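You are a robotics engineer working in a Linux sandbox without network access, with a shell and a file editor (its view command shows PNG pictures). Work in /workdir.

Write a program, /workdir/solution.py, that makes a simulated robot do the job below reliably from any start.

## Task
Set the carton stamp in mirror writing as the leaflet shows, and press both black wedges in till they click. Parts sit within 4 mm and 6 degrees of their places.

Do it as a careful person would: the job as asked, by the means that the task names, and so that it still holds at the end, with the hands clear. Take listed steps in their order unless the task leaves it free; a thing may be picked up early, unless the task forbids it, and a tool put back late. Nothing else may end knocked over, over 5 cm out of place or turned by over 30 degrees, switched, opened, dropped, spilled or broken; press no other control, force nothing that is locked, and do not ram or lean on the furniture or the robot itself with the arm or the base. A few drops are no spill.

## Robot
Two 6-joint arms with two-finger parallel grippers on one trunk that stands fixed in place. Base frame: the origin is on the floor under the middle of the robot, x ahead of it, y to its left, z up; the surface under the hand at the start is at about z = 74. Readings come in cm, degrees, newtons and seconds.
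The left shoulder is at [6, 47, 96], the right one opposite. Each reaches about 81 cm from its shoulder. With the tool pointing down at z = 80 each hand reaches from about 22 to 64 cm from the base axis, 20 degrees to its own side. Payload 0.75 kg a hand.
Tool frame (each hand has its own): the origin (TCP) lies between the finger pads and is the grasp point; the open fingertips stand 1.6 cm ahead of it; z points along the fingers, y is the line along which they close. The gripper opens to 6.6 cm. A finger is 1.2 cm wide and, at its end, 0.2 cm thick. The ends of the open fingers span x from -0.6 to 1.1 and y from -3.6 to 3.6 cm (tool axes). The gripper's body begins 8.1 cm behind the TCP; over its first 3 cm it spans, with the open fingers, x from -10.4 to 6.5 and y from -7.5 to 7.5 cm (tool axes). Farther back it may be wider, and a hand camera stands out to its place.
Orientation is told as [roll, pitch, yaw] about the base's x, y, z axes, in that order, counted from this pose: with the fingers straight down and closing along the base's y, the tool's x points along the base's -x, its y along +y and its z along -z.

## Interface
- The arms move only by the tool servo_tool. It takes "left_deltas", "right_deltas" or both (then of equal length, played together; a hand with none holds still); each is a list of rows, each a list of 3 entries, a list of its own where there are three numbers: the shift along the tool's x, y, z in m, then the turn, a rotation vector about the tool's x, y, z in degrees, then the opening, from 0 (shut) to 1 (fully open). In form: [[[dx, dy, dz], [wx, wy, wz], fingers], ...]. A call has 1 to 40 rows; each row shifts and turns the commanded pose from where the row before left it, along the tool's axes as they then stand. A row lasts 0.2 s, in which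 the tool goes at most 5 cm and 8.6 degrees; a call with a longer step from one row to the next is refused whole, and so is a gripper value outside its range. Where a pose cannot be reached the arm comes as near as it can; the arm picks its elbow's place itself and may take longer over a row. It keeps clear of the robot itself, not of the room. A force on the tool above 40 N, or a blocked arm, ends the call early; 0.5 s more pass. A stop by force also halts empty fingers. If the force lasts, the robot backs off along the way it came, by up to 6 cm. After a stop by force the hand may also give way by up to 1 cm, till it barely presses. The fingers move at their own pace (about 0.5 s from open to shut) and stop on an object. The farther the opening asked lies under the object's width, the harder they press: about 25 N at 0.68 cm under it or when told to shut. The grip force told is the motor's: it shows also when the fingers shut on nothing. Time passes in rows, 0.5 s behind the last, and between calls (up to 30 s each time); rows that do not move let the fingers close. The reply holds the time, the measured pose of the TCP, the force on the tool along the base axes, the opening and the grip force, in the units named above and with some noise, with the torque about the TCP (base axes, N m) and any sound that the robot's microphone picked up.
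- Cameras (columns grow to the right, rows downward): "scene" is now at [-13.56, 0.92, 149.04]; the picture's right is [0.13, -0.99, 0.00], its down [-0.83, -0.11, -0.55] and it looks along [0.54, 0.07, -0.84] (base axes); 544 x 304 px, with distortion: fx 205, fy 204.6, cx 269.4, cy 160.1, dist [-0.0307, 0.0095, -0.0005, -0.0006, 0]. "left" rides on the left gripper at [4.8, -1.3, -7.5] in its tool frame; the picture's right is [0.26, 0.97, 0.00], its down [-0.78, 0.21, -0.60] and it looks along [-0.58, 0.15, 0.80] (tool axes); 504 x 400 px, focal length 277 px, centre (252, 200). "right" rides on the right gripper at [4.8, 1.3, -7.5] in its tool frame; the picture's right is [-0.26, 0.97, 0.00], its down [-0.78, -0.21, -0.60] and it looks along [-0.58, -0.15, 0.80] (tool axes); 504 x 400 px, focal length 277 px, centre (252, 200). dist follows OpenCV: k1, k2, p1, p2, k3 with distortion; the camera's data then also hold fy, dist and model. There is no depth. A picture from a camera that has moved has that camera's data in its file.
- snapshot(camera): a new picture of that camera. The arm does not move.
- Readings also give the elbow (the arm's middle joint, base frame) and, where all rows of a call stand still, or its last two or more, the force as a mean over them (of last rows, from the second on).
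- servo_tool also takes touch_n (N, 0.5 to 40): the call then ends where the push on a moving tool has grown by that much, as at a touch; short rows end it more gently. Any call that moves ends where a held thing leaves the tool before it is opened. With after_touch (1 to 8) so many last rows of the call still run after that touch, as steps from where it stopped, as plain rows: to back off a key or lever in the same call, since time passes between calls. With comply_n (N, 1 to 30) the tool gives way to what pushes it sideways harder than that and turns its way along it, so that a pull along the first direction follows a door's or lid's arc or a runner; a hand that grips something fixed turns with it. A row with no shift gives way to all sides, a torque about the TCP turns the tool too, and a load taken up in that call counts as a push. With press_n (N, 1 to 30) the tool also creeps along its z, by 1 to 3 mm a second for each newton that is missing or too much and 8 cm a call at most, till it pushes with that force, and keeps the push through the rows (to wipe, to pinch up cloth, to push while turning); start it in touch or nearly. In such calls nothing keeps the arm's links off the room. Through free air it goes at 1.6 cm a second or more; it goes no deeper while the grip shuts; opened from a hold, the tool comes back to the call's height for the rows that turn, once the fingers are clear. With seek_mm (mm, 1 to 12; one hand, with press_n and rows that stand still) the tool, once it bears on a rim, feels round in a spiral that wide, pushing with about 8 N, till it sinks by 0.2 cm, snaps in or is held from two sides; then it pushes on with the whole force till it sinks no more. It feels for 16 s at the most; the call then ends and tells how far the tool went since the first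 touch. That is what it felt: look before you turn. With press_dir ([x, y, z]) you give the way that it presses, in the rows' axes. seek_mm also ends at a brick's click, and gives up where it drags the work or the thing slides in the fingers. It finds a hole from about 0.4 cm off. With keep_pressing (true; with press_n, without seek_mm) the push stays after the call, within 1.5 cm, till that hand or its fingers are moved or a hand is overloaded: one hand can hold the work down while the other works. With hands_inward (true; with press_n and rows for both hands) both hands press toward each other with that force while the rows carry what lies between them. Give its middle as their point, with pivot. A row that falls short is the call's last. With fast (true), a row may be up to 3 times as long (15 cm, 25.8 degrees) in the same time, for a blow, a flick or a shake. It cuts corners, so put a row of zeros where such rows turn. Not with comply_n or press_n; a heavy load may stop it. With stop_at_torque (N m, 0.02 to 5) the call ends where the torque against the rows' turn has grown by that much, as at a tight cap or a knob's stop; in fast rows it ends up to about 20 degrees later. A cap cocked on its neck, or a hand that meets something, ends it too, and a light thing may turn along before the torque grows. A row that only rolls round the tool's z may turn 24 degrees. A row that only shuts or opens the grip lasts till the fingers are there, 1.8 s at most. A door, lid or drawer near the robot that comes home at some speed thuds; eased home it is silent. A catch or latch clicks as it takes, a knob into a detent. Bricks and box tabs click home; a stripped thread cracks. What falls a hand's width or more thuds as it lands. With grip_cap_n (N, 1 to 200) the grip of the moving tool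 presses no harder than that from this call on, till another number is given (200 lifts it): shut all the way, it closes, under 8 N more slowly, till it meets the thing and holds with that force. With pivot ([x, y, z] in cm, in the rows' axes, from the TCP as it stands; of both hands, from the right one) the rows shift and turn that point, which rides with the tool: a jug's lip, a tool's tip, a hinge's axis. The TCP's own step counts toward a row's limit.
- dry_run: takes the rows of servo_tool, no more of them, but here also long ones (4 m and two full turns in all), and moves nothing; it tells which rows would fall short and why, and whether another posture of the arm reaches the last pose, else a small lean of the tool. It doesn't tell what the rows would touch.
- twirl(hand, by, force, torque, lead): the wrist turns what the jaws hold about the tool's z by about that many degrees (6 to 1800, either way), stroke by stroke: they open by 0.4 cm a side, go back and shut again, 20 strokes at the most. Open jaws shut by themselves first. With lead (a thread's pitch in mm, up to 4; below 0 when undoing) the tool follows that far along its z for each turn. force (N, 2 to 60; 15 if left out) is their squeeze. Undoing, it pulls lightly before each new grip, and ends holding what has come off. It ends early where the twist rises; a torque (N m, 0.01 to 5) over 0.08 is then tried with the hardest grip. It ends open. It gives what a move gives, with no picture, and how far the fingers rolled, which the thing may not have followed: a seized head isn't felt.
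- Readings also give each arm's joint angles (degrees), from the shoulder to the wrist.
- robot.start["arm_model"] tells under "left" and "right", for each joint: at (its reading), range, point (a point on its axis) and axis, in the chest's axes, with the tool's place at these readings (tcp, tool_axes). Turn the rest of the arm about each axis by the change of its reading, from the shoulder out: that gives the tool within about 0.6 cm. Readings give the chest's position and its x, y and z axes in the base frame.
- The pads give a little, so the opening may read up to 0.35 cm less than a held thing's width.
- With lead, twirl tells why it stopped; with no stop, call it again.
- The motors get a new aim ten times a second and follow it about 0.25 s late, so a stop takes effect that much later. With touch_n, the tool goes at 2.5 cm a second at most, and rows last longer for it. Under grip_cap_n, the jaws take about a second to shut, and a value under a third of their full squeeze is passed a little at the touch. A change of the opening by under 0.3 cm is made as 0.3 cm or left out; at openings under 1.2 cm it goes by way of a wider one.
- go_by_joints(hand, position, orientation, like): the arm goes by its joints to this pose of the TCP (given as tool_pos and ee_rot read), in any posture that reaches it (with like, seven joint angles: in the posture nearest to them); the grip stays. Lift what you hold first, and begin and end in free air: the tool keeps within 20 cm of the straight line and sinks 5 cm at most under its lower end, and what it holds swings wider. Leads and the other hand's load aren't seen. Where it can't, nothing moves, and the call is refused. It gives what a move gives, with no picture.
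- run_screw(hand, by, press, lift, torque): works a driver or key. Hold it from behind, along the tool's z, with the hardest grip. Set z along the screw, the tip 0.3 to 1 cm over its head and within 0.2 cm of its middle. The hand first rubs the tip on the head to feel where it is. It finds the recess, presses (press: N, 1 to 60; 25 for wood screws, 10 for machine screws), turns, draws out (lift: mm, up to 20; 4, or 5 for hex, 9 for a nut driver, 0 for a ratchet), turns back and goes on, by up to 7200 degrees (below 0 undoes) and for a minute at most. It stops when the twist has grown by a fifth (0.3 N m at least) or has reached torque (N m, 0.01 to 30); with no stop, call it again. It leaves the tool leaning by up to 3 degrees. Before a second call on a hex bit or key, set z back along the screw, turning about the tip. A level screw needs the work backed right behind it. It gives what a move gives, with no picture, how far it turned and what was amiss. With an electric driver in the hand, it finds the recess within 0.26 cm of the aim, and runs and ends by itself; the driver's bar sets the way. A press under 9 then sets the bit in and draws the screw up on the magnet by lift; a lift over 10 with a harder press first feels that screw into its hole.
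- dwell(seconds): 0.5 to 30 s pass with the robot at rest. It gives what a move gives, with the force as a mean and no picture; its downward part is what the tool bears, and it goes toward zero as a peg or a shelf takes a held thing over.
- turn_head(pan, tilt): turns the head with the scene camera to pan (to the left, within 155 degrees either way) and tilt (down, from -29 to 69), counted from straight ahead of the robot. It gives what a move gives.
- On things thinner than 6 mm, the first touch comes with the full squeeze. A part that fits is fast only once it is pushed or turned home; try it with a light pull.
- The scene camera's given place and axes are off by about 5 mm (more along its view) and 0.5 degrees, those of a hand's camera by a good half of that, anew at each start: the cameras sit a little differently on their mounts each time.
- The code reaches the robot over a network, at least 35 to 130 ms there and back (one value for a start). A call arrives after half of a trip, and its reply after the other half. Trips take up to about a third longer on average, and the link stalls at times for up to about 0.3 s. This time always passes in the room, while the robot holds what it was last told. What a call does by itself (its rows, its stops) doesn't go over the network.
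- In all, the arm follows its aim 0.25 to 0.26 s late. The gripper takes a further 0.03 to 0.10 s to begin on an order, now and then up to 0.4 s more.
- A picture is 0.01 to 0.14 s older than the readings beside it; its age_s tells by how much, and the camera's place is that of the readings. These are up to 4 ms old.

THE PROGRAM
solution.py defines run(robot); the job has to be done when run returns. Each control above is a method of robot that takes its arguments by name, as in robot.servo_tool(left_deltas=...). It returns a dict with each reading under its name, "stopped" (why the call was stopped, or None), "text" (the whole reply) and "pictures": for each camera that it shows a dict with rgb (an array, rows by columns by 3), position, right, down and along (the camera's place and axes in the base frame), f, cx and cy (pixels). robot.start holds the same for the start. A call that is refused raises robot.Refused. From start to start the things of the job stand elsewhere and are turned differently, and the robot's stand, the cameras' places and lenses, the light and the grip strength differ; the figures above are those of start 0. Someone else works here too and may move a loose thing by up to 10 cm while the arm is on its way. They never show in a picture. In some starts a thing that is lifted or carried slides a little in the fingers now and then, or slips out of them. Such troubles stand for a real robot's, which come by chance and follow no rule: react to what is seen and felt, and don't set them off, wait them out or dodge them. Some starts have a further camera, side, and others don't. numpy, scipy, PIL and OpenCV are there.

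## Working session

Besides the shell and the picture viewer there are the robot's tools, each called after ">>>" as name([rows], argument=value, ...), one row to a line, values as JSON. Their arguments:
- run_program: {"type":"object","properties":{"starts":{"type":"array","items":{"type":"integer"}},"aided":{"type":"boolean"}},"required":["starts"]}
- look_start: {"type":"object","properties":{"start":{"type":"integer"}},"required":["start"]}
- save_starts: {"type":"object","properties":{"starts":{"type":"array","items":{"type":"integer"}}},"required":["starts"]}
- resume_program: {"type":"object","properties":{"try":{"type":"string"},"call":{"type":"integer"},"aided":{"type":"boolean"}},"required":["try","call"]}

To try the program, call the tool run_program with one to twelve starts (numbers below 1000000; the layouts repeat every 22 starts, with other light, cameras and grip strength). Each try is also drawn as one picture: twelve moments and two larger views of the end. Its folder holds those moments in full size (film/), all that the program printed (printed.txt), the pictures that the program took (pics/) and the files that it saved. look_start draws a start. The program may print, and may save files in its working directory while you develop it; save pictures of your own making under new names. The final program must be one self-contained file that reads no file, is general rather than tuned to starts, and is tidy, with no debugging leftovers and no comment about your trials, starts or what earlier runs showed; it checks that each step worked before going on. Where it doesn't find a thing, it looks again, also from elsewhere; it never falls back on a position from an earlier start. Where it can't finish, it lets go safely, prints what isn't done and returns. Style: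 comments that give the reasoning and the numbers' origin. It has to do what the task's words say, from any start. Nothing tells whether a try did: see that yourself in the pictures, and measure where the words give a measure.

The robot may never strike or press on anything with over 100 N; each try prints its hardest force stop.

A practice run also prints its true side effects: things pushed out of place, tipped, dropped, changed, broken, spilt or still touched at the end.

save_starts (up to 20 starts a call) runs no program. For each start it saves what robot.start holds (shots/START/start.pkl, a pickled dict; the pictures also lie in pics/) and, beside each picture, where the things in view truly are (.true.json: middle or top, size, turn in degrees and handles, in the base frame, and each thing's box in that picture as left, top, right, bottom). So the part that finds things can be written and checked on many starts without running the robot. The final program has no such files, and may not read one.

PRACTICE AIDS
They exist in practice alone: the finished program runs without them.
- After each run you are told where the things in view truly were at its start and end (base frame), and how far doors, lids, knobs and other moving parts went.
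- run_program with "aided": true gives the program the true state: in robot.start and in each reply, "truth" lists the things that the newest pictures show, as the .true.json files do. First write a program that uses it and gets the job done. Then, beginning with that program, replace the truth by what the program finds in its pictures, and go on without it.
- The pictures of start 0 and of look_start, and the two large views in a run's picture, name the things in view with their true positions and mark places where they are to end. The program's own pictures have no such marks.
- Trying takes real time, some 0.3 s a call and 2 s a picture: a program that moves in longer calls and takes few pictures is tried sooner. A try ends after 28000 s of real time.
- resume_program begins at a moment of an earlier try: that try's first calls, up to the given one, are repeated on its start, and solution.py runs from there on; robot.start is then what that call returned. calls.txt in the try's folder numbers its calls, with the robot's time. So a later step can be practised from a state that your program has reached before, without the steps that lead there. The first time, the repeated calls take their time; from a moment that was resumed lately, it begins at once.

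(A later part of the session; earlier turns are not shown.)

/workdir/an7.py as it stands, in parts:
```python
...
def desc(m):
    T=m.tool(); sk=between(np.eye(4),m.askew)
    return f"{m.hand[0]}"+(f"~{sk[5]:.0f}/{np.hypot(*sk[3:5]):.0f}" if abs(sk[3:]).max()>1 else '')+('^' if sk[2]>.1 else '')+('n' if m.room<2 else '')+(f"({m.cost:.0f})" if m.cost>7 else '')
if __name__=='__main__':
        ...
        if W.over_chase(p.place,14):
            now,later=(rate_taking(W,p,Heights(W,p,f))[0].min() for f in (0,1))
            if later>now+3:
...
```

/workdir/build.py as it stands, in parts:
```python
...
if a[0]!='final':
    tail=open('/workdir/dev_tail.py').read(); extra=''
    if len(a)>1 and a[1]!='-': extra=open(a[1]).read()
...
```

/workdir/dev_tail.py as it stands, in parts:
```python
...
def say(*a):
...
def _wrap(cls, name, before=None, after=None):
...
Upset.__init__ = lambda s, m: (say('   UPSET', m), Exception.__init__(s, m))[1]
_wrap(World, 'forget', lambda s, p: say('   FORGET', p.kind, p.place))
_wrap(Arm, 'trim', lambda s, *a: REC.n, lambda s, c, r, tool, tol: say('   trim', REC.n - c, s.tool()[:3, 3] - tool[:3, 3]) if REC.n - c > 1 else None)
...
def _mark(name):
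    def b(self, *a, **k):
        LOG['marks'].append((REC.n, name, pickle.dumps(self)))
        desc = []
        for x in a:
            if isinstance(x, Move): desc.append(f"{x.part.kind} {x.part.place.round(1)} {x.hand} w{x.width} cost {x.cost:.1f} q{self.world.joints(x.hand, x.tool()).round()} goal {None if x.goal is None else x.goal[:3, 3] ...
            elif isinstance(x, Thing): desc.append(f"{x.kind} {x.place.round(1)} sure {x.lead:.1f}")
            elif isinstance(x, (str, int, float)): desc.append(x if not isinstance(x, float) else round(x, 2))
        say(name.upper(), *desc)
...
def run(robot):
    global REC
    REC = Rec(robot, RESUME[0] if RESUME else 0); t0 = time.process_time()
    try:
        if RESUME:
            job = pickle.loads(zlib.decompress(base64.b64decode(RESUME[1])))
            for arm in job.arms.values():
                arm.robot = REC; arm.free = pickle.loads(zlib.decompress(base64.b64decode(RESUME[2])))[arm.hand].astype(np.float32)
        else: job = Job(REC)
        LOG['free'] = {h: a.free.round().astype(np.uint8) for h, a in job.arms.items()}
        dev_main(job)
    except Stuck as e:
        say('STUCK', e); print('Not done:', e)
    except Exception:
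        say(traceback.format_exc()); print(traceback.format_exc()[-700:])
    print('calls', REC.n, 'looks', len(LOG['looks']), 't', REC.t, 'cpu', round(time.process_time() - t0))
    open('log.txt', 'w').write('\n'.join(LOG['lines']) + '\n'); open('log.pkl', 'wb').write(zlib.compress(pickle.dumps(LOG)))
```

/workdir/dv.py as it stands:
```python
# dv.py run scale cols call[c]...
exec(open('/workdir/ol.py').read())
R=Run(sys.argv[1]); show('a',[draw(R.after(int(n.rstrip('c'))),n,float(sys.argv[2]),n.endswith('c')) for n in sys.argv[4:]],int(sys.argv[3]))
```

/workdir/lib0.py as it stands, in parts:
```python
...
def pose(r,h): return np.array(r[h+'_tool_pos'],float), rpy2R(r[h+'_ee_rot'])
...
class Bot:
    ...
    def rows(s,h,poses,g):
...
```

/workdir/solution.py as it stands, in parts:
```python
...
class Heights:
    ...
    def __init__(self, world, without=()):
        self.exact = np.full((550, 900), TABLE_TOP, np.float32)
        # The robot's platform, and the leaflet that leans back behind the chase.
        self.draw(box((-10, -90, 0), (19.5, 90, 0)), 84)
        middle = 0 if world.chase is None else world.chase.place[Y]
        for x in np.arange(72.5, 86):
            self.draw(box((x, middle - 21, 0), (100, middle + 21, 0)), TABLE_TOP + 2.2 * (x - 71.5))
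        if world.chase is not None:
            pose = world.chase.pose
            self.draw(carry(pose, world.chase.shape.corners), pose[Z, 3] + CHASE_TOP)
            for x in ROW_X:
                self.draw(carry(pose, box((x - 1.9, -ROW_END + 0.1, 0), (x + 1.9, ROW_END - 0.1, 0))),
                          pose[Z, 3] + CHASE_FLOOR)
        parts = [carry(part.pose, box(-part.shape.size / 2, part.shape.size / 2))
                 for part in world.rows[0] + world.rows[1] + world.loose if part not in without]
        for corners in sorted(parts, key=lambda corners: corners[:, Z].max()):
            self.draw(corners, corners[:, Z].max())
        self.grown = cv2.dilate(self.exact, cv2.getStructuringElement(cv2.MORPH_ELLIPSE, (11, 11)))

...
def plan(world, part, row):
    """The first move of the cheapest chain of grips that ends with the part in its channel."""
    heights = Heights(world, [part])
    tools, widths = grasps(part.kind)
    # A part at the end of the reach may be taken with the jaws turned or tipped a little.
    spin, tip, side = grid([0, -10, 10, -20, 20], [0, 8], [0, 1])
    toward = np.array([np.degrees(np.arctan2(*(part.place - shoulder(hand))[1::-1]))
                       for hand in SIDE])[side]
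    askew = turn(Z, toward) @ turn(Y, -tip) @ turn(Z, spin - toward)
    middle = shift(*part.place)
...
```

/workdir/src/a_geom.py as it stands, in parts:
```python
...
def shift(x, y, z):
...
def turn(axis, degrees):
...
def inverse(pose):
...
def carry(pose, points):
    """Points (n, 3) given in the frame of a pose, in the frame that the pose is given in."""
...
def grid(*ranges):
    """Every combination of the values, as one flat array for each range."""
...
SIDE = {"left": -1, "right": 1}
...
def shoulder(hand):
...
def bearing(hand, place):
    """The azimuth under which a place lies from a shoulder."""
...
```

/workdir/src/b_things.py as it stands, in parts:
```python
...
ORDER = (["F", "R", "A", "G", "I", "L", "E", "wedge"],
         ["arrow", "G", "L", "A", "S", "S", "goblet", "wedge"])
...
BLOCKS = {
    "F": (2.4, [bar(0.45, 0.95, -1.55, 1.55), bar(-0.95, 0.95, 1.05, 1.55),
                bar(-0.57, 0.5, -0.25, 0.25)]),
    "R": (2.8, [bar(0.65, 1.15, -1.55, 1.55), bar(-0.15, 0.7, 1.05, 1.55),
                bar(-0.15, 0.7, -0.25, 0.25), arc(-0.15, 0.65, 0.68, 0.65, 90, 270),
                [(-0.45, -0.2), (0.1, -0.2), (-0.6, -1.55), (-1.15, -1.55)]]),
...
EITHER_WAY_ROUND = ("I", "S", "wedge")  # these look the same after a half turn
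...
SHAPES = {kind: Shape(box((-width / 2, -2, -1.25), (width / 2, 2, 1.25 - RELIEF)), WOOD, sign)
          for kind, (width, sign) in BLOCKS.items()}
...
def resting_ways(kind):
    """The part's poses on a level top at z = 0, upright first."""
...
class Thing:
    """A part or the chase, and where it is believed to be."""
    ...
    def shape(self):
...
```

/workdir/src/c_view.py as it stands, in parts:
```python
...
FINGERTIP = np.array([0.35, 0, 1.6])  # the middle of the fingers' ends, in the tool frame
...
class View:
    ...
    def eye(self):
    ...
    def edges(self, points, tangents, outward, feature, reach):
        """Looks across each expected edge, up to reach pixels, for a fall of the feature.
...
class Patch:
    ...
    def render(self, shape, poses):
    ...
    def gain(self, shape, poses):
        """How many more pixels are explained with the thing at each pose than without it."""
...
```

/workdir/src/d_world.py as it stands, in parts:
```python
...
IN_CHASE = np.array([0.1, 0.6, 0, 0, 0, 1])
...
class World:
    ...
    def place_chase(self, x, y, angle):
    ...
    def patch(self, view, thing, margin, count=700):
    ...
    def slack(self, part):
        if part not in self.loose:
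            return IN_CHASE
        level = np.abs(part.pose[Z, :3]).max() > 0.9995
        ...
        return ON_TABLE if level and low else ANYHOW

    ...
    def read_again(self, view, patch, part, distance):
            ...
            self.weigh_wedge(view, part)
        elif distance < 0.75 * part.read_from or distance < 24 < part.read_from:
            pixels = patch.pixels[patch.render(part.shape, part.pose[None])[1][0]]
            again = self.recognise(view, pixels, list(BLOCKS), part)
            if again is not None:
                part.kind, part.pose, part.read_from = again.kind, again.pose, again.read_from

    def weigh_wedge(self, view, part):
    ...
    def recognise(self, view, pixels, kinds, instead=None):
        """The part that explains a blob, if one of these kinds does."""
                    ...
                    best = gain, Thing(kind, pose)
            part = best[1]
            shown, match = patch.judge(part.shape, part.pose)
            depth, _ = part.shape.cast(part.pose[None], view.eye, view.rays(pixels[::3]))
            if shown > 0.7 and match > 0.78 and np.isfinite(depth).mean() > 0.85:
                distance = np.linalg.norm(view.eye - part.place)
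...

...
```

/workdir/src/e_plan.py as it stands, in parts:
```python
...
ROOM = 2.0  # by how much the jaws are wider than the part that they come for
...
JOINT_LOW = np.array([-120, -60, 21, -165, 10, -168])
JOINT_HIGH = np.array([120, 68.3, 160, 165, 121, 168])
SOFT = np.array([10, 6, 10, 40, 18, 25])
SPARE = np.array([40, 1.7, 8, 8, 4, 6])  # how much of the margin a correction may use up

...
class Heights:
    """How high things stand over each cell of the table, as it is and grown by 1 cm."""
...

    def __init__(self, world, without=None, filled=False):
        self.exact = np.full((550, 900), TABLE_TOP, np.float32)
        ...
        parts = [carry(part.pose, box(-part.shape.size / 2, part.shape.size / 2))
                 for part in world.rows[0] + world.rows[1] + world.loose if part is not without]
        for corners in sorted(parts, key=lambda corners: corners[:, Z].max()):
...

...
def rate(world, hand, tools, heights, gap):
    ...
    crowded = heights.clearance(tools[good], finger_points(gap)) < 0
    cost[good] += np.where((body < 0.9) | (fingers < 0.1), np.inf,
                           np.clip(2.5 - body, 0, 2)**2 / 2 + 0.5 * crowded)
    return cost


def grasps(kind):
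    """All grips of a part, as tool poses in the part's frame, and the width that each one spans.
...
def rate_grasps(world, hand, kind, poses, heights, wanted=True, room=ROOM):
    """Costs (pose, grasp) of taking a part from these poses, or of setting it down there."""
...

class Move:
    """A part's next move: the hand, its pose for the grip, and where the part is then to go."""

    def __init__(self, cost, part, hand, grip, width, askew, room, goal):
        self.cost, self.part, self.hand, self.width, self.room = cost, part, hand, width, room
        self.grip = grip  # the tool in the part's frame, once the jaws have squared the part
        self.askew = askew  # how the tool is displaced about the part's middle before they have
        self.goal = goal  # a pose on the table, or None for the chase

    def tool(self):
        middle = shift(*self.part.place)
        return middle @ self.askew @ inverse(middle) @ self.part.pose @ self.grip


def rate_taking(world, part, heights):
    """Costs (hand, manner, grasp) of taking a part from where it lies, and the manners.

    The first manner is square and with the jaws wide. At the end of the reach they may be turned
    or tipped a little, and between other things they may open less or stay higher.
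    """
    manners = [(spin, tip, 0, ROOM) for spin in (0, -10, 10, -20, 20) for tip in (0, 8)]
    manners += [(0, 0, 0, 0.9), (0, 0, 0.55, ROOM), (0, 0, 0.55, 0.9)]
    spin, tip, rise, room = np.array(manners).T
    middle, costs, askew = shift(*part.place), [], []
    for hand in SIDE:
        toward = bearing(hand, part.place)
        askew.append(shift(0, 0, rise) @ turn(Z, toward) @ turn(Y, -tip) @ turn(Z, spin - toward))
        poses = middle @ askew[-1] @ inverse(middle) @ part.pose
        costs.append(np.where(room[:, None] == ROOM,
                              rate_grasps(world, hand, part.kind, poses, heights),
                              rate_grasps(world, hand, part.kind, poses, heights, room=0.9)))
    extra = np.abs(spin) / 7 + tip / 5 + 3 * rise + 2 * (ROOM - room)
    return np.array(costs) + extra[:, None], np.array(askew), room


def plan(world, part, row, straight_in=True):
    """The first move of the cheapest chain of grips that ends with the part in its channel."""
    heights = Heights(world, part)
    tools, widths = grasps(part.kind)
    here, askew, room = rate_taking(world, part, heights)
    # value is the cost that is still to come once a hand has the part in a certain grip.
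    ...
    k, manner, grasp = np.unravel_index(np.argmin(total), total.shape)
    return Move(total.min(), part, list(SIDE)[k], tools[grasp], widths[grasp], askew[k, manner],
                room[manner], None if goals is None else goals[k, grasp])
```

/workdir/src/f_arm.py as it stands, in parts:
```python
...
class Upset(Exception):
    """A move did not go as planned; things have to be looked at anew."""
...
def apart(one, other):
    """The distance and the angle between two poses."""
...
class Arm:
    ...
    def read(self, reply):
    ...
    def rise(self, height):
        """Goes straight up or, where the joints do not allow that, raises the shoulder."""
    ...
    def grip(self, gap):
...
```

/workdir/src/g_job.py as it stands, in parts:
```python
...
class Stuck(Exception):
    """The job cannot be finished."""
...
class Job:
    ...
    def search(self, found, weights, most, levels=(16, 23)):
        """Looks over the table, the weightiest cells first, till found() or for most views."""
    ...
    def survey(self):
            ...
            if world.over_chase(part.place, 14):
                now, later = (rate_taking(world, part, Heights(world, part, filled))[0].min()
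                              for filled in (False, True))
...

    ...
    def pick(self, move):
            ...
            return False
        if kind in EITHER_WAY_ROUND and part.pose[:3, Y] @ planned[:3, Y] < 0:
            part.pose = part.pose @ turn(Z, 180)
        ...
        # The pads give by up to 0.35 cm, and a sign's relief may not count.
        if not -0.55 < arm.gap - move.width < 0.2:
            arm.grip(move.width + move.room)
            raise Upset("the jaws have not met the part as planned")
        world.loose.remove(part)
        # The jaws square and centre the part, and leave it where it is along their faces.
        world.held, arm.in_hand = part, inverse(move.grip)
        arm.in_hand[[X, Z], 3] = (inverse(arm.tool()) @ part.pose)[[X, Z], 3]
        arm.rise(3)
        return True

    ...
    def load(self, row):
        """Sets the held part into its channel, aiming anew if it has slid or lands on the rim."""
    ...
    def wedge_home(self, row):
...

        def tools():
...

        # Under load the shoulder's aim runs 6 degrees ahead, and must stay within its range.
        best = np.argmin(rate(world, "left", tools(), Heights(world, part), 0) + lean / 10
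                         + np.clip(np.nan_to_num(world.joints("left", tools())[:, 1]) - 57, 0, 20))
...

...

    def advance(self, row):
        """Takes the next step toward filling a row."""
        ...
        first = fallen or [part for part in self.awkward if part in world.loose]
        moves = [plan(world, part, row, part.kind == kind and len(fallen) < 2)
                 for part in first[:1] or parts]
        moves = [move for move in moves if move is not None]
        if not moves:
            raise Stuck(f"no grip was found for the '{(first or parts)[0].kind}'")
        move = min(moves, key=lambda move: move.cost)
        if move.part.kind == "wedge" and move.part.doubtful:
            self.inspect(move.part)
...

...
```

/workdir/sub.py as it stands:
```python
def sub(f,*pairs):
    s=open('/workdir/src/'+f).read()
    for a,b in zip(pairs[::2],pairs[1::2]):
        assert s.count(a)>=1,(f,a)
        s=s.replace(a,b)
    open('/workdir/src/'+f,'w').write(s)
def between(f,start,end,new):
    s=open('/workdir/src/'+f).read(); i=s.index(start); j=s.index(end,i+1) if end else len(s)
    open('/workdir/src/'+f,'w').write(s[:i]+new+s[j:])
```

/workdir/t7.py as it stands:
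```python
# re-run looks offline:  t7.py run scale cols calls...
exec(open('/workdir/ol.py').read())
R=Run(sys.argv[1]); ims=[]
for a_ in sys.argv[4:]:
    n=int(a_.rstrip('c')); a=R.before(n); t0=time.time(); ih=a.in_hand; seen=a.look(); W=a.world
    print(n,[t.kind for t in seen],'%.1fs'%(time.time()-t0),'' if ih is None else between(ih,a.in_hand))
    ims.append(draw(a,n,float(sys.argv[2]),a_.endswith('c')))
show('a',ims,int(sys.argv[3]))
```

```bash
cd /workdir; ls -la --time-style=full-iso runs/007_start*/ | head -50; nproc; free -g; python build.py dev
```

```text
runs/007_start1/:
total 1504
drwxr-xr-x  4 agent agent    4096 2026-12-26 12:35:23.299796688 +0000 .
drwxr-xr-x 15 agent agent    4096 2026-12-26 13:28:11.323930310 +0000 ..
-rw-r--r--  1 agent agent    2824 1970-01-01 00:00:00.000000000 +0000 calls.txt
drwxr-xr-x  2 agent agent    4096 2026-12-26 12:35:23.259796687 +0000 film
-rw-r--r--  1 agent agent 1215066 1970-01-01 00:00:00.000000000 +0000 film.png
-rw-r--r--  1 agent agent  292352 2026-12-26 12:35:09.506298090 +0000 log.pkl
drwxr-xr-x  2 agent agent    4096 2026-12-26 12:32:06.290530064 +0000 pics
-rw-r--r--  1 agent agent       0 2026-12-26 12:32:06.272716051 +0000 printed.txt
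-rw-r--r--  1 agent agent    6646 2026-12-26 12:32:05.761344985 +0000 solution.py

runs/007_start2/:
total 1576
drwxr-xr-x  4 agent agent    4096 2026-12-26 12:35:22.895796671 +0000 .
drwxr-xr-x 15 agent agent    4096 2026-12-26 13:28:11.323930310 +0000 ..
-rw-r--r--  1 agent agent    2824 1970-01-01 00:00:00.000000000 +0000 calls.txt
drwxr-xr-x  2 agent agent    4096 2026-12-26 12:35:22.851796670 +0000 film
-rw-r--r--  1 agent agent 1288842 1970-01-01 00:00:00.000000000 +0000 film.png
-rw-r--r--  1 agent agent  292047 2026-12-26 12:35:08.829327316 +0000 log.pkl
drwxr-xr-x  2 agent agent    4096 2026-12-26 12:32:05.344753687 +0000 pics
-rw-r--r--  1 agent agent       0 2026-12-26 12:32:05.323211292 +0000 printed.txt
-rw-r--r--  1 agent agent    6646 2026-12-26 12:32:04.817137390 +0000 solution.py

runs/007_start3/:
total 1468
drwxr-xr-x  4 agent agent    4096 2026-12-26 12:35:26.931796842 +0000 .
drwxr-xr-x 15 agent agent    4096 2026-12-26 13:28:11.323930310 +0000 ..
-rw-r--r--  1 agent agent    2825 1970-01-01 00:00:00.000000000 +0000 calls.txt
drwxr-xr-x  2 agent agent    4096 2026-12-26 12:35:26.891796840 +0000 film
-rw-r--r--  1 agent agent 1179506 1970-01-01 00:00:00.000000000 +0000 film.png
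-rw-r--r--  1 agent agent  292177 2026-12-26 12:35:13.779796287 +0000 log.pkl
drwxr-xr-x  2 agent agent    4096 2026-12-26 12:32:05.871919634 +0000 pics
-rw-r--r--  1 agent agent       0 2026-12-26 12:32:05.837531990 +0000 printed.txt
-rw-r--r--  1 agent agent    6646 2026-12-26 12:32:05.329692657 +0000 solution.py
2
               total        used        free      shared  buff/cache   available
Mem:               3           0           3           0           0           3
Swap:              0           0           0
```

>>> run_program(starts=[0], aided=true)

```text
start 0: the program ran to its end; ended at 773 s after 379 calls; force stops 0; side effects: none; picture: runs/013_start0/film.png
truly, at the start (base frame, cm): letter f block middle [37.9, 18.8, 75.2], turned -40.0 degrees; letter r block middle [27.3, 37.2, 75.2], turned 102.0 degrees; letter a block middle [43.4, 3.6, 75.2], turned -180.0 degrees; letter g block middle [45.2, -33.3, 75.2], turned -13.0 degrees; letter i block middle [33.8, 6.0, 75.2], turned -177.0 degrees; letter l block middle [44.0, 45.7, 75.2], turned 19.0 degrees; letter e block middle [38.3, -2.2, 75.2], turned 12.0 degrees; arrow block middle [43.5, 35.6, 75.2], turned 158.0 degrees; letter g block middle [49.4, 24.7, 75.2], turned -98.0 degrees; letter l block middle [34.3, 27.8, 75.2], turned -81.0 degrees; letter a block middle [65.4, 16.3, 75.2], turned 65.0 degrees; letter s block middle [66.2, 23.4, 75.2], turned 23.0 degrees; letter s block middle [39.4, -9.2, 75.2], turned -167.0 degrees; goblet block middle [57.5, -20.9, 75.2], turned 162.0 degrees; locking wedge middle [54.0, -32.8, 75.1], turned -161.0 degrees; locking wedge middle [30.0, -11.4, 75.1], turned -36.0 degrees
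truly, at the end (base frame, cm): letter f block middle [57.3, -3.8, 76.6], turned -89.0 degrees; letter r block middle [57.3, -1.2, 76.6], turned -89.0 degrees; letter a block middle [57.3, 1.8, 76.6], turned -89.0 degrees; letter g block middle [50.7, -1.7, 76.6], turned -89.0 degrees; letter i block middle [57.3, 7.1, 76.6], turned -89.0 degrees; letter l block middle [57.3, 8.9, 76.6], turned -89.0 degrees; letter e block middle [57.3, 11.4, 76.6], turned -89.0 degrees; arrow block middle [50.7, -4.1, 76.6], turned -90.0 degrees; letter g block middle [57.3, 4.9, 76.6], turned -89.0 degrees; letter l block middle [50.7, 0.9, 76.6], turned -89.0 degrees; letter a block middle [50.7, 3.7, 76.6], turned -89.0 degrees; letter s block middle [66.2, 23.4, 75.2], turned 23.0 degrees; letter s block middle [50.7, 6.6, 76.6], turned -89.0 degrees; goblet block middle [57.5, -20.9, 75.2], turned 162.0 degrees; locking wedge middle [54.0, -32.8, 75.1], turned -161.0 degrees; locking wedge middle [57.3, 13.9, 77.0], turned 90.0 degrees
Not done: no loose 'S' was found
calls 379 looks 106 t 772.5 cpu 47
```

```bash
cd /workdir; cut -c1-170 runs/013_start0/log.txt | awk 'NR<=30 || NR>=95'
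```

```text
   0 SURVEY
   3   look l S A G F we | [lead 0.8 tilt 90 z-0 dyaw 180] 
   6   look r S A G A S E I | 
   8   look r we go G we | [lead 0.8 tilt 90 z-0 dyaw 179] [lead 0.0 tilt 90 z1 dyaw 179] 
  10   look r A F I ar R L | 
  12   look r S A go | 
  14   look r G | 
  16   look r S A F we E | [lead 1.1 tilt 90 z-0 dyaw 180] 
  19   look l A S L | 
  19 PICK F [37.7 19.  75.2] left w2.4 cost 0.2 q[ 56.  39.  98. -33.  57. -50.] goal None
  21    FORGET F [37.65 18.98 75.25]
  21   look l I F | 
  21   pick -> False
  21 PICK F [33.4 13.8 75.3] left w2.4 cost 0.2 q[ 64.  42.  91. -29.  63. -48.] goal None
  23   look l A I F | 
  25    grip 2.3
  26 LOAD 0
  28   look l F | F*[0.  0.3 0. ] 
  31   look l F | 
  34   look l F | 
  37   look l F | F*[ 0.1  0.3 -0. ] 
  39 BLOCK_HOME 0
  43   look l F S A E go | 
  43 PICK R [26.5 37.4 75.2] left w2.8 cost 0.2 q[ 13.  26. 127.  16.  56.  14.] goal None
  45   look l R | 
  48    grip 2.7
  49 LOAD 0
  51   look l R F | R*[-0.   0.3 -0. ] 
  54   look l R F | 
  56 BLOCK_HOME 0
 188   look l we G I L | wedge*[-0.1  0.3 -0.2] 
 190 WEDGE_HOME 0
 192   look l L E we A S | 
 193    grip 0.0
 197    TEXT heard: snap
 199 PICK arrow [43.4 35.7 75.2] left w1.8 cost 0.2 q[  1.  36. 104.  36.  56.  46.] goal None
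 201   look l ar | 
 203    grip 1.69
 204 LOAD 1
 206   look l ar A G I L E | arrow*[-0.   0.3 -0. ] 
 209   look l ar G | 
 211 BLOCK_HOME 1
 215   look l F R A ar S go we | [lead 1.4 tilt 90 z-0 dyaw 179] 
 215 PICK G [ 45.1 -33.1  75.2] right w3.0 cost 1.3 q[  3.  32. 117.  60.  38.  51.] goal [36.  10.  75.2]
 218   look r G we | [lead 1.0 tilt 90 z-0 dyaw 180] 
 220    grip 2.9
 221 SET_DOWN
 223   look r G | G*[-0.3  0.3 -0. ] 
 226 PICK G [36.  10.  75.2] left w3.0 cost 0.2 q[ 58.  61.  52. -14.  93. -29.] goal None
 229   look l G | 
 232    grip 2.9
 233 LOAD 1
 235   look l G A G I L E ar | 
 238   look l G ar | 
 240 BLOCK_HOME 1
 244   look l F R A ar G S go we | [lead 1.0 tilt 90 z-0 dyaw 176] 
 244 PICK L [34.2 28.1 75.3] left w2.2 cost 1.3 q[22. 40. 98. 20. 73. 22.] goal [36.  10.  75.2]
 246   look l L | 
 248    grip 2.16
 249 SET_DOWN
 251   look l L | 
 254 PICK L [36.  10.  75.2] left w2.2 cost 0.2 q[37. 40. 96. 43. 48. 69.] goal None
 256   look l L | 
 258    grip 2.16
 259 LOAD 1
 261   look l L A G I L E ar G | 
 264   look l L G G | 
 266 BLOCK_HOME 1
 270   look l F R A ar G L S go we | [lead 1.0 tilt 90 z-0 dyaw 179] 
 270 PICK A [65.4 16.6 75.2] left w3.2 cost 2.7 q[27. 62. 46.  0. 46.  3.] goal [36.  10.  75.2]
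 272   look l A G | G[ 8.8 18.9 -1.4] 
 274    grip 3.09
 275 SET_DOWN
 277   look l A | 
 280 PICK A [36.  10.  75.2] left w3.2 cost 0.2 q[37. 40. 96. 43. 48. 69.] goal None
 282   look l A | 
 284    grip 3.09
 285 LOAD 1
 287   look l A A G I L E ar G L | A*[-0.   0.3 -0.1] 
 291   look l A G L | 
 293 BLOCK_HOME 1
 297   look l F R ar G L A S go we | [lead 1.0 tilt 90 z-0 dyaw 177] 
 297 PICK S [39.4 -9.1 75.2] left w2.7 cost 0.2 q[ 56.  56.  62.  19.  34. 148.] goal None
 299   look l S | 
 301    grip 2.6
 302 LOAD 1
 304   look l S A G I L E L A | 
 308   look l S A | 
 310 BLOCK_HOME 1
 314   look l F R A G L A S go | 
 314 INSPECT G [66.1 23.8 75.2] sure 0.0
 316   look l we G | G[ 8.8 18.8 -1.4] 
 318   look l A G I L E we L A S G go | G[ 8.8 18.8 -1.4] 
 320   look l L we G | G[ 8.8 18.9 -1.4] 
 322   look l F R A G I L ar G go we | [lead 1.6 tilt 90 z-0 dyaw -180] 
 324   look l G | G[ 8.8 18.8 -1.4] 
 326   look l we | [lead 1.6 tilt 90 z-0 dyaw -179] 
 329   look r go we | [lead 1.6 tilt 90 z-0 dyaw -179] wedge[-0.6  0.9 -0. ] 
 331   look r go we | [lead 1.8 tilt 90 z0 dyaw 180] 
 333   look r L E we S | 
 333 INSPECT G [66.1 23.7 75.2] sure 0.0
 336   look l G | G[ 8.9 18.9 -1.4] 
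 338   look l F R A G I L E we ar G L A S go | 
 340   look l R A G G | G[ 8.8 18.8 -1.4] 
 342   look l  | 
 344   look l  | 
 346   look l F R go we | [lead 3.1 tilt 90 z-0 dyaw 180] 
 348   look l G | G[ 9.1 18.7 -1.4] 
 350   look l F R A G ar G L A S go | 
 352   look l we S | 
 354   look l  | 
 357   look r go | 
 359   look r  | 
 361   look r  | 
 363   look r A | 
 365   look r  | 
 367   look r A G L E we A S go | 
 369   look r go we | [lead 3.2 tilt 90 z-0 dyaw -180] 
 371   look r  | 
 373   look r F R A G I L ar G L A S G | G[ 8.9 18.9 -1.4] 
 376   look l  | 
 378   look l  | 
 379 STUCK no loose 'S' was found
```

```bash
cd /workdir; python dv.py 013 1 3 272 316 336 272c 316c 336c; cut -c1-170 runs/013_start0/log.txt | awk 'NR>30 && NR<95' | grep -v "look l [A-Za-z ]*| $"
```

```text
  60 PICK A [43.5  3.8 75.2] left w3.2 cost 1.5 q[ 43.  48.  75.  22.  44. 121.] goal None
  64    grip 3.09
  65 LOAD 0
  71   look l A F R | A*[-0.   0.3 -0.1] 
  73 BLOCK_HOME 0
  77 PICK G [48.9 24.8 75.2] left w3.0 cost 0.7 q[ 33.  32. 113. -61.  15. -95.] goal None
  81    grip 2.9
  82 LOAD 0
  88    trim 3 [-0.03 -0.08 -0.04]
  90   look l G R A | G*[ 0.   0.3 -0. ] 
  92 BLOCK_HOME 0
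  96 PICK I [33.8  6.2 75.2] left w1.4 cost 0.3 q[ 47.  34. 108.  57.  22.  92.] goal None
 101    grip 1.29
 102 LOAD 0
 107   look l I G | I*[-0.   0.3  0. ] 
 109 BLOCK_HOME 0
 113 PICK L [43.8 46.1 75.3] left w2.2 cost 0.2 q[ 15.  38. 100. -26.  63. -38.] goal None
 117    grip 2.14
 118 LOAD 0
 123   look l L A G I | L*[0.  0.3 0. ] 
 125 BLOCK_HOME 0
 129 PICK E [38.2 -2.2 75.2] right w2.6 cost 1.3 q[43. 45. 88. 49. 38. 82.] goal [36.  10.  75.2]
 132   look r S E | 
 135    grip 2.51
 136 SET_DOWN
 138   look r E | E*[-0.4  0.3  0. ] 
 141 PICK E [36.  10.  75.2] left w2.6 cost 0.2 q[ 58.  61.  51. -14.  94. -29.] goal None
 146    grip 2.51
 147 LOAD 0
 149   look l E A G L | E*[ 0.   0.3 -0.1] 
 155 BLOCK_HOME 0
 159 INSPECT wedge [ 54.1 -32.5  75.6] sure 0.0
 162   look r G we | [lead 1.4 tilt 90 z-0 dyaw -180] 
 162 PICK wedge [ 29.9 -11.2  75.1] left w3.2 cost 3.5 q[55. 63. 51. 46. 59. 87.] goal [36. 10. 76.]
 165   look l we | [lead 0.9 tilt 90 z-0 dyaw -180] 
 165 INSPECT wedge [ 30.  -11.3  75.1] sure 0.9
 167   look l S we | [lead 1.8 tilt 90 z-0 dyaw 180] 
 167   pick -> False
 167 PICK wedge [ 30.  -11.3  75.1] left w3.2 cost 3.6 q[55. 64. 50. 46. 59. 88.] goal [36. 10. 76.]
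 169   look l we | [lead 2.1 tilt 90 z-0 dyaw -180] 
 171    grip 3.09
 172 SET_DOWN
 177 PICK wedge [36. 10. 76.] left w2.2 cost 1.4 q[  29.   42.  108.   83.   53. -141.] goal None
 179   look l S go we | [lead 3.2 tilt 90 z0 dyaw 81] 
 181    grip 2.06
 182 LOAD 0
 184   look l we R A G A | wedge*[-0.1  0.3 -0.1] 
```

View /workdir/v/a.png

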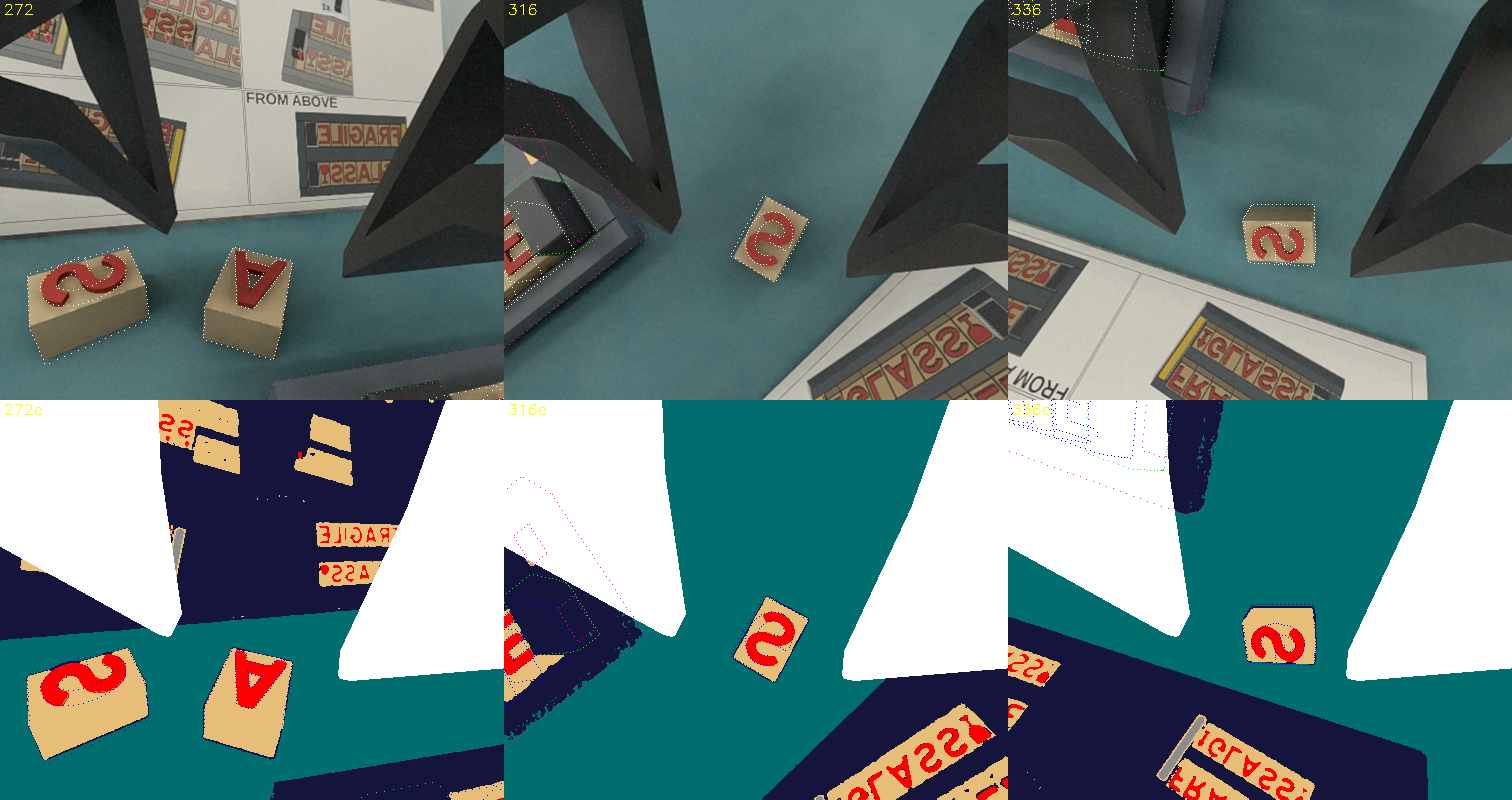

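```bash
cd /workdir; python - <<'E'
import json,os,cv2,numpy as np
ims=[]
for s in range(20):
    T={(t['name'],tuple(t['centre'])):t for f in ('left','right','scene','side') for t in (json.load(open(f'shots/{s}/pics/000_{f}.true.json'))['things'] if os.path.exists(f'shots/{s}/pics/000_{f}.true.json') else [])}
    out=[]
    for t in T.values():
        x,y,z=t['centre']; d=min(np.hypot(x-6,y-47),np.hypot(x-6,y+47))
        if 'chase' in t['name'] or 'leaf' in t['name']: out.append(f"[{t['name']} {x} {y} {t['yaw']}]")
        elif d>66: out.append(f"{t['name'].replace('letter ','').replace(' block','')}({x:.0f},{y:.0f},{t['yaw']:.0f}) d{d:.1f}")
    print(s,*out)
for s in (8,9,10,17):
    im=cv2.imread(f'shots/{s}/pics/000_scene.png')[20:200,130:410]; ims.append(cv2.resize(im,None,fx=2.6,fy=2.6,interpolation=cv2.INTER_CUBIC))
cv2.imwrite('v/a.png',np.vstack([np.hstack(ims[:2]),np.hstack(ims[2:])]))
E
```

```text
0 a(65,16,65) d66.9
1 i(69,11,167) d72.0 arrow(64,-8,176) d70.4 goblet(71,-20,-109) d70.3 [stamp chase 54.0 5.0 -90.0]
2 i(66,18,-39) d67.1 goblet(62,-12,37) d66.1
3 locking wedge(67,-16,113) d68.4
4 a(67,-11,-169) d71.2
5 goblet(65,-13,67) d67.8
6 arrow(68,25,160) d66.1
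7 g(64,-14,74) d66.7
8 arrow(66,18,-87) d66.8 s(67,9,-165) d72.3 locking wedge(67,-7,161) d73.2
9 a(69,-15,-160) d70.7 s(68,-8,-165) d73.3
10 l(66,-13,-115) d68.7 g(66,12,-133) d69.5 a(74,-24,36) d72.4
11 i(66,9,7) d71.5 arrow(67,-14,-167) d69.2
12 locking wedge(67,16,-2) d68.4
13 a(67,8,-116) d72.4 s(66,18,125) d67.3
14 i(70,29,94) d66.9 s(68,-16,-135) d69.5
15 i(67,8,72) d72.8 s(68,-10,-135) d72.3 goblet(68,-18,-36) d68.3
16 g(67,-14,33) d69.3 i(69,24,-93) d67.4 goblet(74,-27,178) d70.7
17 a(76,-24,-178) d73.1
18 e(68,-16,148) d69.0
19 arrow(66,-16,-98) d67.8
```

View /workdir/v/a.png

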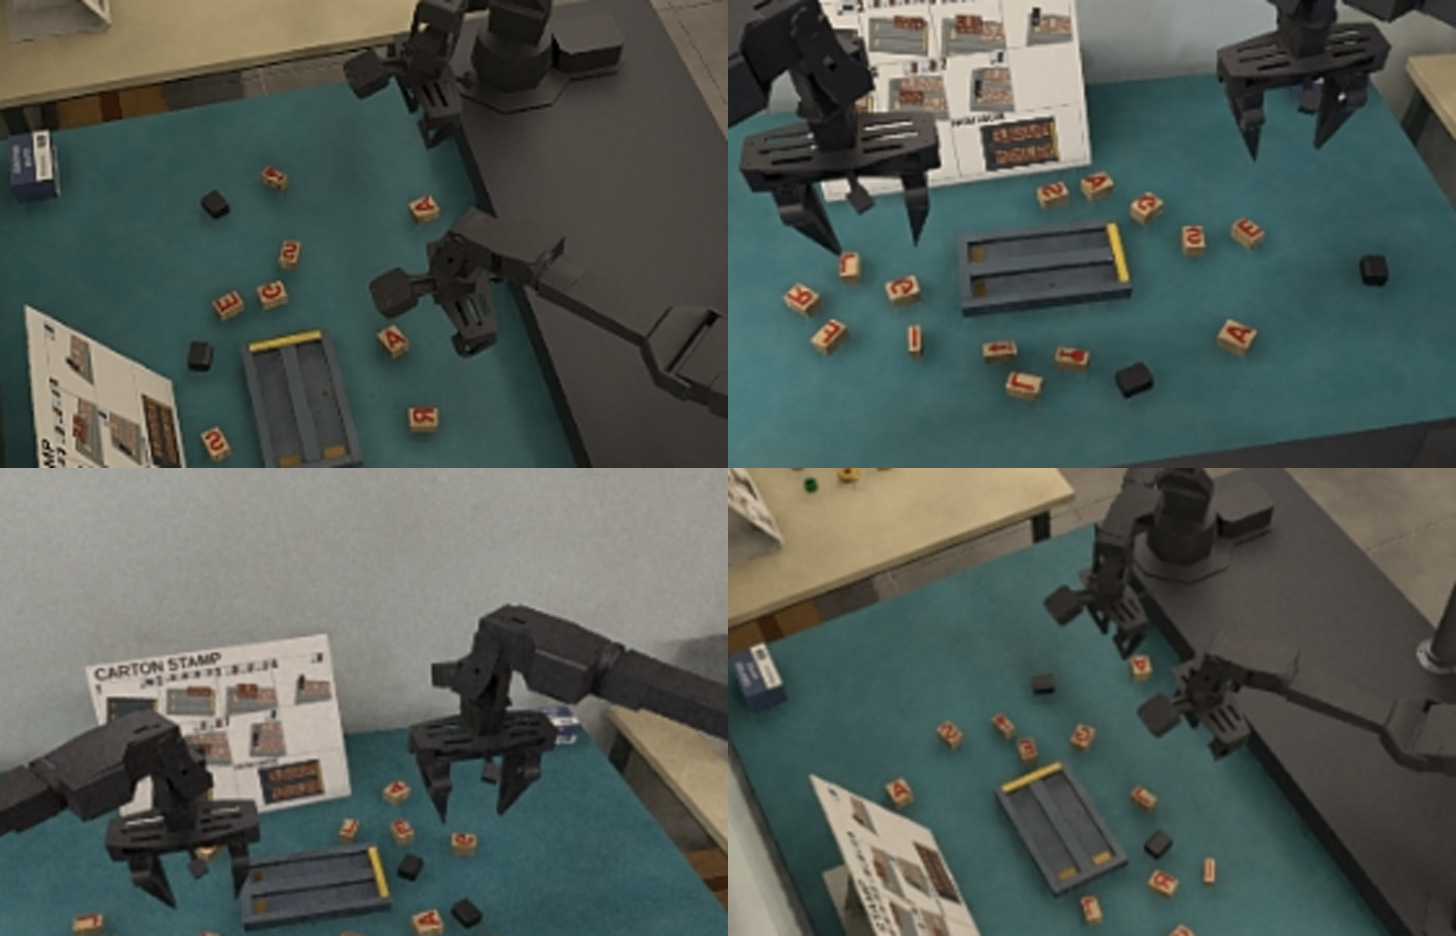

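```bash
cd /workdir; cat > e1.py <<'E'
from sub import *
between('e_plan.py','class Move:','def plan(','''class Move:
    """A part's next move: the hand, its grip, and where the part is then to go."""

    def __init__(self, cost, part, hand, grip, square, width, room, goal):
        self.cost, self.part, self.hand, self.width, self.room = cost, part, hand, width, room
        self.grip = grip  # the tool in the part's frame as the jaws close
        self.square = square  # and once they have squared the part
        self.goal = goal  # a pose on the table, or None for the chase

    def tool(self):
        return self.part.pose @ self.grip


def rate_taking(world, part, heights):
    """Costs (hand, manner, grasp) of taking a part from where it lies, and the manners.

    The first manner is square, at the middle and with the jaws wide. Between other things they
    may open less. At the end of the reach they may be turned or tipped a little, or grip nearer
    the corner that faces the shoulder. A manner is told as a change of the part's frame.
    """
    spin, tip, room, *nearer = grid([0, -10, 10, -20, 20, -30, 30], [0, 8], [ROOM, 0.9],
                                    [0, 1], [0, 1], [0, 1])
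    kept = (room == ROOM) | ((spin == 0) & (tip == 0))
    spin, tip, room, nearer = spin[kept], tip[kept], room[kept], np.array(nearer).T[kept]
    (tools, _), half = grasps(part.kind), part.shape.size / 2
    facing = shift(*-part.place) @ part.pose
    costs, manners = np.zeros((2, len(spin), len(tools))), []
    for cost, hand in zip(costs, SIDE):
        toward = bearing(hand, part.place)
        corner = np.sign((shoulder(hand) - part.place) @ part.pose[:3, :3])
        manner = (shift(*(nearer * corner * np.clip(half - 0.85, 0, 1)).T) @ inverse(facing)
                  @ turn(Z, toward) @ turn(Y, -tip) @ turn(Z, spin - toward) @ facing)
        for value in (ROOM, 0.9):
            cost[room == value] = rate_grasps(world, hand, part.kind, part.pose @ manner[room == value],
                                              heights, room=value)
        # Both fingertips have to close on their faces, at least 0.45 cm from the edges.
        grips, closing = manner[:, None] @ tools, np.abs(tools[:, :3, Y]).round()
        tips, line = carry(grips, FINGERTIP[None])[..., 0, :], grips[..., :3, Y]
        spread = np.abs(line) * (closing @ half / np.abs(line * closing).sum(-1))[..., None]
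        cost[np.any(np.where(closing, np.abs(tips) > 0.1, np.abs(tips) + spread > half - 0.45), -1)] = np.inf
        manners.append(manner)
    extra = np.abs(spin) / 7 + tip / 5 + 1.2 * nearer.sum(1) + 2 * (ROOM - room)
    return costs + extra[:, None], np.array(manners), room


''')
sub('e_plan.py','here, askew, room = rate_taking','here, manners, room = rate_taking',
'''    return Move(total.min(), part, list(SIDE)[k], tools[grasp], widths[grasp], askew[k, manner],
                room[manner], None if goals is None else goals[k, grasp])''',
'''    return Move(total.min(), part, list(SIDE)[k], manners[k, manner] @ tools[grasp], tools[grasp],
                widths[grasp], room[manner], None if goals is None else goals[k, grasp])''',
'def __init__(self, world, without=None, filled=False):','def __init__(self, world, without=(), filled=False):',
'if part is not without]','if part not in without]','heights = Heights(world, part)','heights = Heights(world, [part])')
sub('g_job.py','Heights(world, part, filled)','Heights(world, world.loose, filled)','Heights(world, part)','Heights(world, [part])')
E
python e1.py; cat > an8.py <<'E'
exec(open('/workdir/ol.py').read())
rng=np.random.default_rng(1)
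for D in (72.5,73.5,74.5):
  for where in ('behind','open'):
    res=[]; t0=time.time()
    for it in range(40):
        W=World(); W.chase=Thing('chase',None); cy=rng.choice([-5,0,5]); W.place_chase(54,cy,0)
        while 1:
            x=rng.uniform(65,68.5) if where=='behind' else rng.uniform(73,77); sg=rng.choice([-1,1]); y=sg*(47-np.sqrt(D*D-(x-6)**2))
            if where=='behind' or abs(y-cy)>23.5: break
            if where=='open' and x>76.9: cy=-5*sg; W.place_chase(54,cy,0)
        k=rng.choice(ORDER[0]+ORDER[1]); p=Thing(k,shift(x,y,74)@turn(Z,rng.uniform(0,360))@resting_ways(k)[int(k=='wedge')]); W.loose.append(p)
        c,m,r=rate_taking(W,p,Heights(W,[p])); res.append(c.min())
    res=np.array(res); print(D,where,np.isfinite(res).mean(),np.median(res[np.isfinite(res)]) if np.isfinite(res).any() else 0,'%.2fs'%((time.time()-t0)/40))
E
python an8.py
```

```text
72.5 behind 1.0 3.3885640127470347 0.06s
72.5 open 1.0 3.3831459566060333 0.06s
73.5 behind 0.65 4.906374780841641 0.05s
73.5 open 0.925 3.30938709386296 0.05s
74.5 behind 0.125 5.003140768560473 0.05s
74.5 open 0.5 6.051268731347888 0.05s
```

```bash
cd /workdir; cat > e1.py <<'E'
from sub import *
between('e_plan.py','    spin, tip, room, *nearer','def plan(','''    spin, tip, room, *nearer = grid([0, -10, 10, -20, 20, -30, 30], [0, 2.5, 8], [ROOM, 0.9],
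                                    [0, 1], [0, 1], [0, 1])
    kept = (room == ROOM) | ((spin == 0) & (tip == 0))
    spin, tip, room, nearer = spin[kept], tip[kept], room[kept], np.array(nearer).T[kept]
    tools, half = grasps(part.kind)[0], part.shape.corners.max(0)
    closing, facing = np.abs(tools[:, :3, Y]).round(), shift(*-part.place) @ part.pose
    costs, manners = np.zeros((2, len(spin), len(tools))), []
    for cost, hand in zip(costs, SIDE):
        toward = bearing(hand, part.place)
        corner = np.sign((shoulder(hand) - part.place) @ part.pose[:3, :3])
        manner = (shift(*(nearer * corner * np.minimum(0.55 * half, half - 0.6)).T)
                  @ inverse(facing) @ turn(Z, toward) @ turn(Y, -tip) @ turn(Z, spin - toward)
                  @ facing)
        for value in (ROOM, 0.9):
            poses = part.pose @ manner[room == value]
            cost[room == value] = rate_grasps(world, hand, part.kind, poses, heights, room=value)
        # Both fingertips have to close on their faces, at least 0.4 cm from the edges.
        grips = manner[:, None] @ tools
        tips, line = np.abs(carry(grips, FINGERTIP[None])[..., 0, :]), np.abs(grips[..., :3, Y])
        ends = tips + line * (closing @ half / np.sum(line * closing, -1))[..., None]
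        cost[np.any(np.where(closing, tips > 0.15, ends > half - 0.4), -1)] = np.inf
        manners.append(manner)
    extra = np.abs(spin) / 7 + tip / 5 + 1.2 * nearer.sum(1) + 2 * (ROOM - room)
    return costs + extra[:, None], np.array(manners), room


''')
sub('e_plan.py','120, 68.3, 160','120, 69.2, 160','[40, 1.7, 8','[40, 0.8, 8','SOFT = np.array([10, 6,','SOFT = np.array([10, 7,',
'''np.where((body < 0.9) | (fingers < 0.1), np.inf,
                           np.clip(2.5 - body, 0, 2)**2 / 2 + 0.5 * crowded)''','''np.where((body < 0.4) | (fingers < 0.1), np.inf,
                           np.clip(2.5 - body, 0, 3)**2 / 2 + 3 * (body < 0.9) + 0.5 * crowded)''')
E
python e1.py; python an8.py
```

```text
72.5 behind 1.0 2.938824350554742 0.08s
72.5 open 1.0 3.1772615536063964 0.08s
73.5 behind 0.925 4.943921152607657 0.08s
73.5 open 0.925 3.0551470835393153 0.08s
74.5 behind 0.35 6.591428785742053 0.08s
74.5 open 0.65 4.8389946549406035 0.08s
```

```bash
cd /workdir; cat > e1.py <<'E'
from sub import *
sub('d_world.py','''        elif distance < 0.75 * part.read_from or distance < 24 < part.read_from:
            pixels = patch.pixels[patch.render(part.shape, part.pose[None])[1][0]]
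            again = self.recognise(view, pixels, list(BLOCKS), part)
            if again is not None:
                part.kind, part.pose, part.read_from = again.kind, again.pose, again.read_from
''','''        elif part.pose[Z, Z] > 0.9:
            if distance < max(0.75 * part.read_from, 24):
                self.read_sign(view, patch, part)
        elif distance < 24:
            pixels = patch.pixels[patch.render(part.shape, part.pose[None])[1][0]]
            again = self.recognise(view, pixels, list(BLOCKS), part)
            if again is not None:
                part.kind, part.pose, part.read_from = again.kind, again.pose, again.read_from

    def read_sign(self, view, patch, part):
        """Tries every kind of block in an upright block's place, in each quarter turn."""
        poses = part.pose @ turn(Z, [0, 90, 180, 270])
        rivals = sorted(BLOCKS, key=lambda kind: -patch.gain(SHAPES[kind], poses).max())[:5]
        trials = {kind: patch.search(SHAPES[kind], poses, self.slack(part) / 4) for kind in rivals}
        part.kind = max(trials, key=lambda kind: trials[kind][1])
        part.pose = trials[part.kind][0]
        distance = np.linalg.norm(view.eye - part.place)
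        if (view.eye - part.place) @ part.pose[:3, Z] > 0.4 * distance:
            part.read_from = distance
''','''            part = best[1]
            shown, match''','''            part = best[1]
            if part.kind != "wedge" and part.pose[Z, Z] > 0.9:
                self.read_sign(view, patch, part)
            shown, match''')
sub('d_world.py','''        if part not in self.loose:
            return IN_CHASE''','''        if part in self.rows[0] + self.rows[1]:
            return IN_CHASE''')
sub('g_job.py','''        if not -0.55 < arm.gap - move.width < 0.2:
            arm.grip(move.width + move.room)
            raise Upset("the jaws have not met the part as planned")
        world.loose.remove(part)
        # The jaws square and centre the part, and leave it where it is along their faces.
        world.held, arm.in_hand = part, inverse(move.grip)
        arm.in_hand[[X, Z], 3] = (inverse(arm.tool()) @ part.pose)[[X, Z], 3]
        arm.rise(3)
''','''        excess, askew = arm.gap - move.width, apart(move.grip, move.square)[1]
        if not -0.55 < excess < 0.2 + 0.04 * askew:
            arm.grip(move.width + move.room)
            raise Upset("the jaws have not met the part as planned")
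        world.loose.remove(part)
        world.held, arm.in_hand = part, inverse(arm.tool()) @ part.pose
        if excess > 0.2:
            raise Upset("the part is held askew")
        # The jaws have squared and centred the part, and left it where it was along their faces.
        arm.in_hand[:3, :3], arm.in_hand[Y, 3] = move.square[:3, :3].T, 0
        arm.rise(3)
''','''        if kind in EITHER_WAY_ROUND and part.pose[:3, Y] @ planned[:3, Y] < 0:''','''        if part.kind in EITHER_WAY_ROUND and part.pose[:3, Y] @ planned[:3, Y] < 0:''',
'''        moves = [plan(world, part, row, part.kind == kind and len(fallen) < 2)
                 for part in first[:1] or parts]
        moves = [move for move in moves if move is not None]
        if not moves:
            raise Stuck(f"no grip was found for the '{(first or parts)[0].kind}'")
        move = min(moves, key=lambda move: move.cost)
''','''        move = self.next_move(first[:1] or parts, row, kind if len(fallen) < 2 else None)
''','''    def advance(self, row):''','''    def next_move(self, parts, row, due):
        """The cheapest move for one of these parts or else for a neighbour that hems them in."""
        world = self.world
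        moves = [plan(world, part, row, part.kind == due) for part in parts]
        if any(moves):
            return min(filter(None, moves), key=lambda move: move.cost)
        # The hand comes from the nearer shoulder, and needs room on that side.
        place = parts[0].place
        away = min((shoulder(hand) - place for hand in SIDE), key=np.linalg.norm)
        way = place + 5 * away / np.linalg.norm(away)
        for other in sorted(world.loose, key=lambda other: np.linalg.norm(other.place - way)):
            if other not in parts and np.linalg.norm(other.place - way) < 13:
                if move := plan(world, other, row, False):
                    return move
        raise Stuck(f"no grip was found for the '{parts[0].kind}'")

    def advance(self, row):''')
s=open('an7.py').read()
s=s.replace("T=m.tool(); sk=between(np.eye(4),m.askew)","T=m.tool(); sk=between(m.square,m.grip); an=apart(m.square,m.grip)")
s=s.replace('''(f"~{sk[5]:.0f}/{np.hypot(*sk[3:5]):.0f}" if abs(sk[3:]).max()>1 else '')+('^' if sk[2]>.1 else '')''','''(f"~{an[1]:.0f}" if an[1]>1 else '')+('^' if np.linalg.norm(carry(m.square,FINGERTIP[None])-carry(m.grip,FINGERTIP[None]))>.2 else '')''').replace("Heights(W,p,f)","Heights(W,W.loose,f)")
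open('an7.py','w').write(s)
s=open('dev_tail.py').read()
s=s.replace('''w{x.width} cost''','''w{x.width} sk{apart(x.grip, x.square)[1]:.0f} cost''').replace("_wrap(World, 'forget'","_wrap(World, 'read_sign', lambda s, v, pa, p: p.kind, lambda s, c, r, v, pa, p: say('   REREAD', c, p.kind, p.place) if c != p.kind and p in s.loose else None)\n_wrap(World, 'forget'")
s=s.replace("'cpu', round(time.process_time() - t0))","'cpu', round(time.process_time() - t0), 'MB', __import__('resource').getrusage(0).ru_maxrss // 1024)")
open('dev_tail.py','w').write(s)
E
python e1.py; python t7.py 013 1 3 272 316 336 3 6 8 10; python an7.py 8 9 10 17 15 13 1
```

```text
272 ['A', 'S'] 0.3s 
316 ['wedge', 'S'] 0.2s 
336 ['S'] 0.2s 
3 ['S', 'A', 'G', 'F', 'wedge'] 1.8s 
6 ['S', 'A', 'G', 'A', 'S', 'E', 'I'] 1.1s 
8 ['wedge', 'goblet', 'G', 'wedge'] 0.6s 
10 ['A', 'F', 'I', 'arrow', 'R', 'L'] 0.8s 
?8 y 0.0 24 16s S:l~20^(7)l we:r~20^(9)l
?9 y -5.0 27 19s <S[68. -8.]r^(8)>
?10 y -5.0 27 18s L:rnl A:r^l
?17 y -5.0 24 40s A:X[[76.0, -24.0]]
?15 y -5.0 29 24s S:r~3l
?13 y 0.0 24 17s
1 y 5.0 25 15s <I[69. 11.]l> ar:r~10l G:X[] go:r~10l
```

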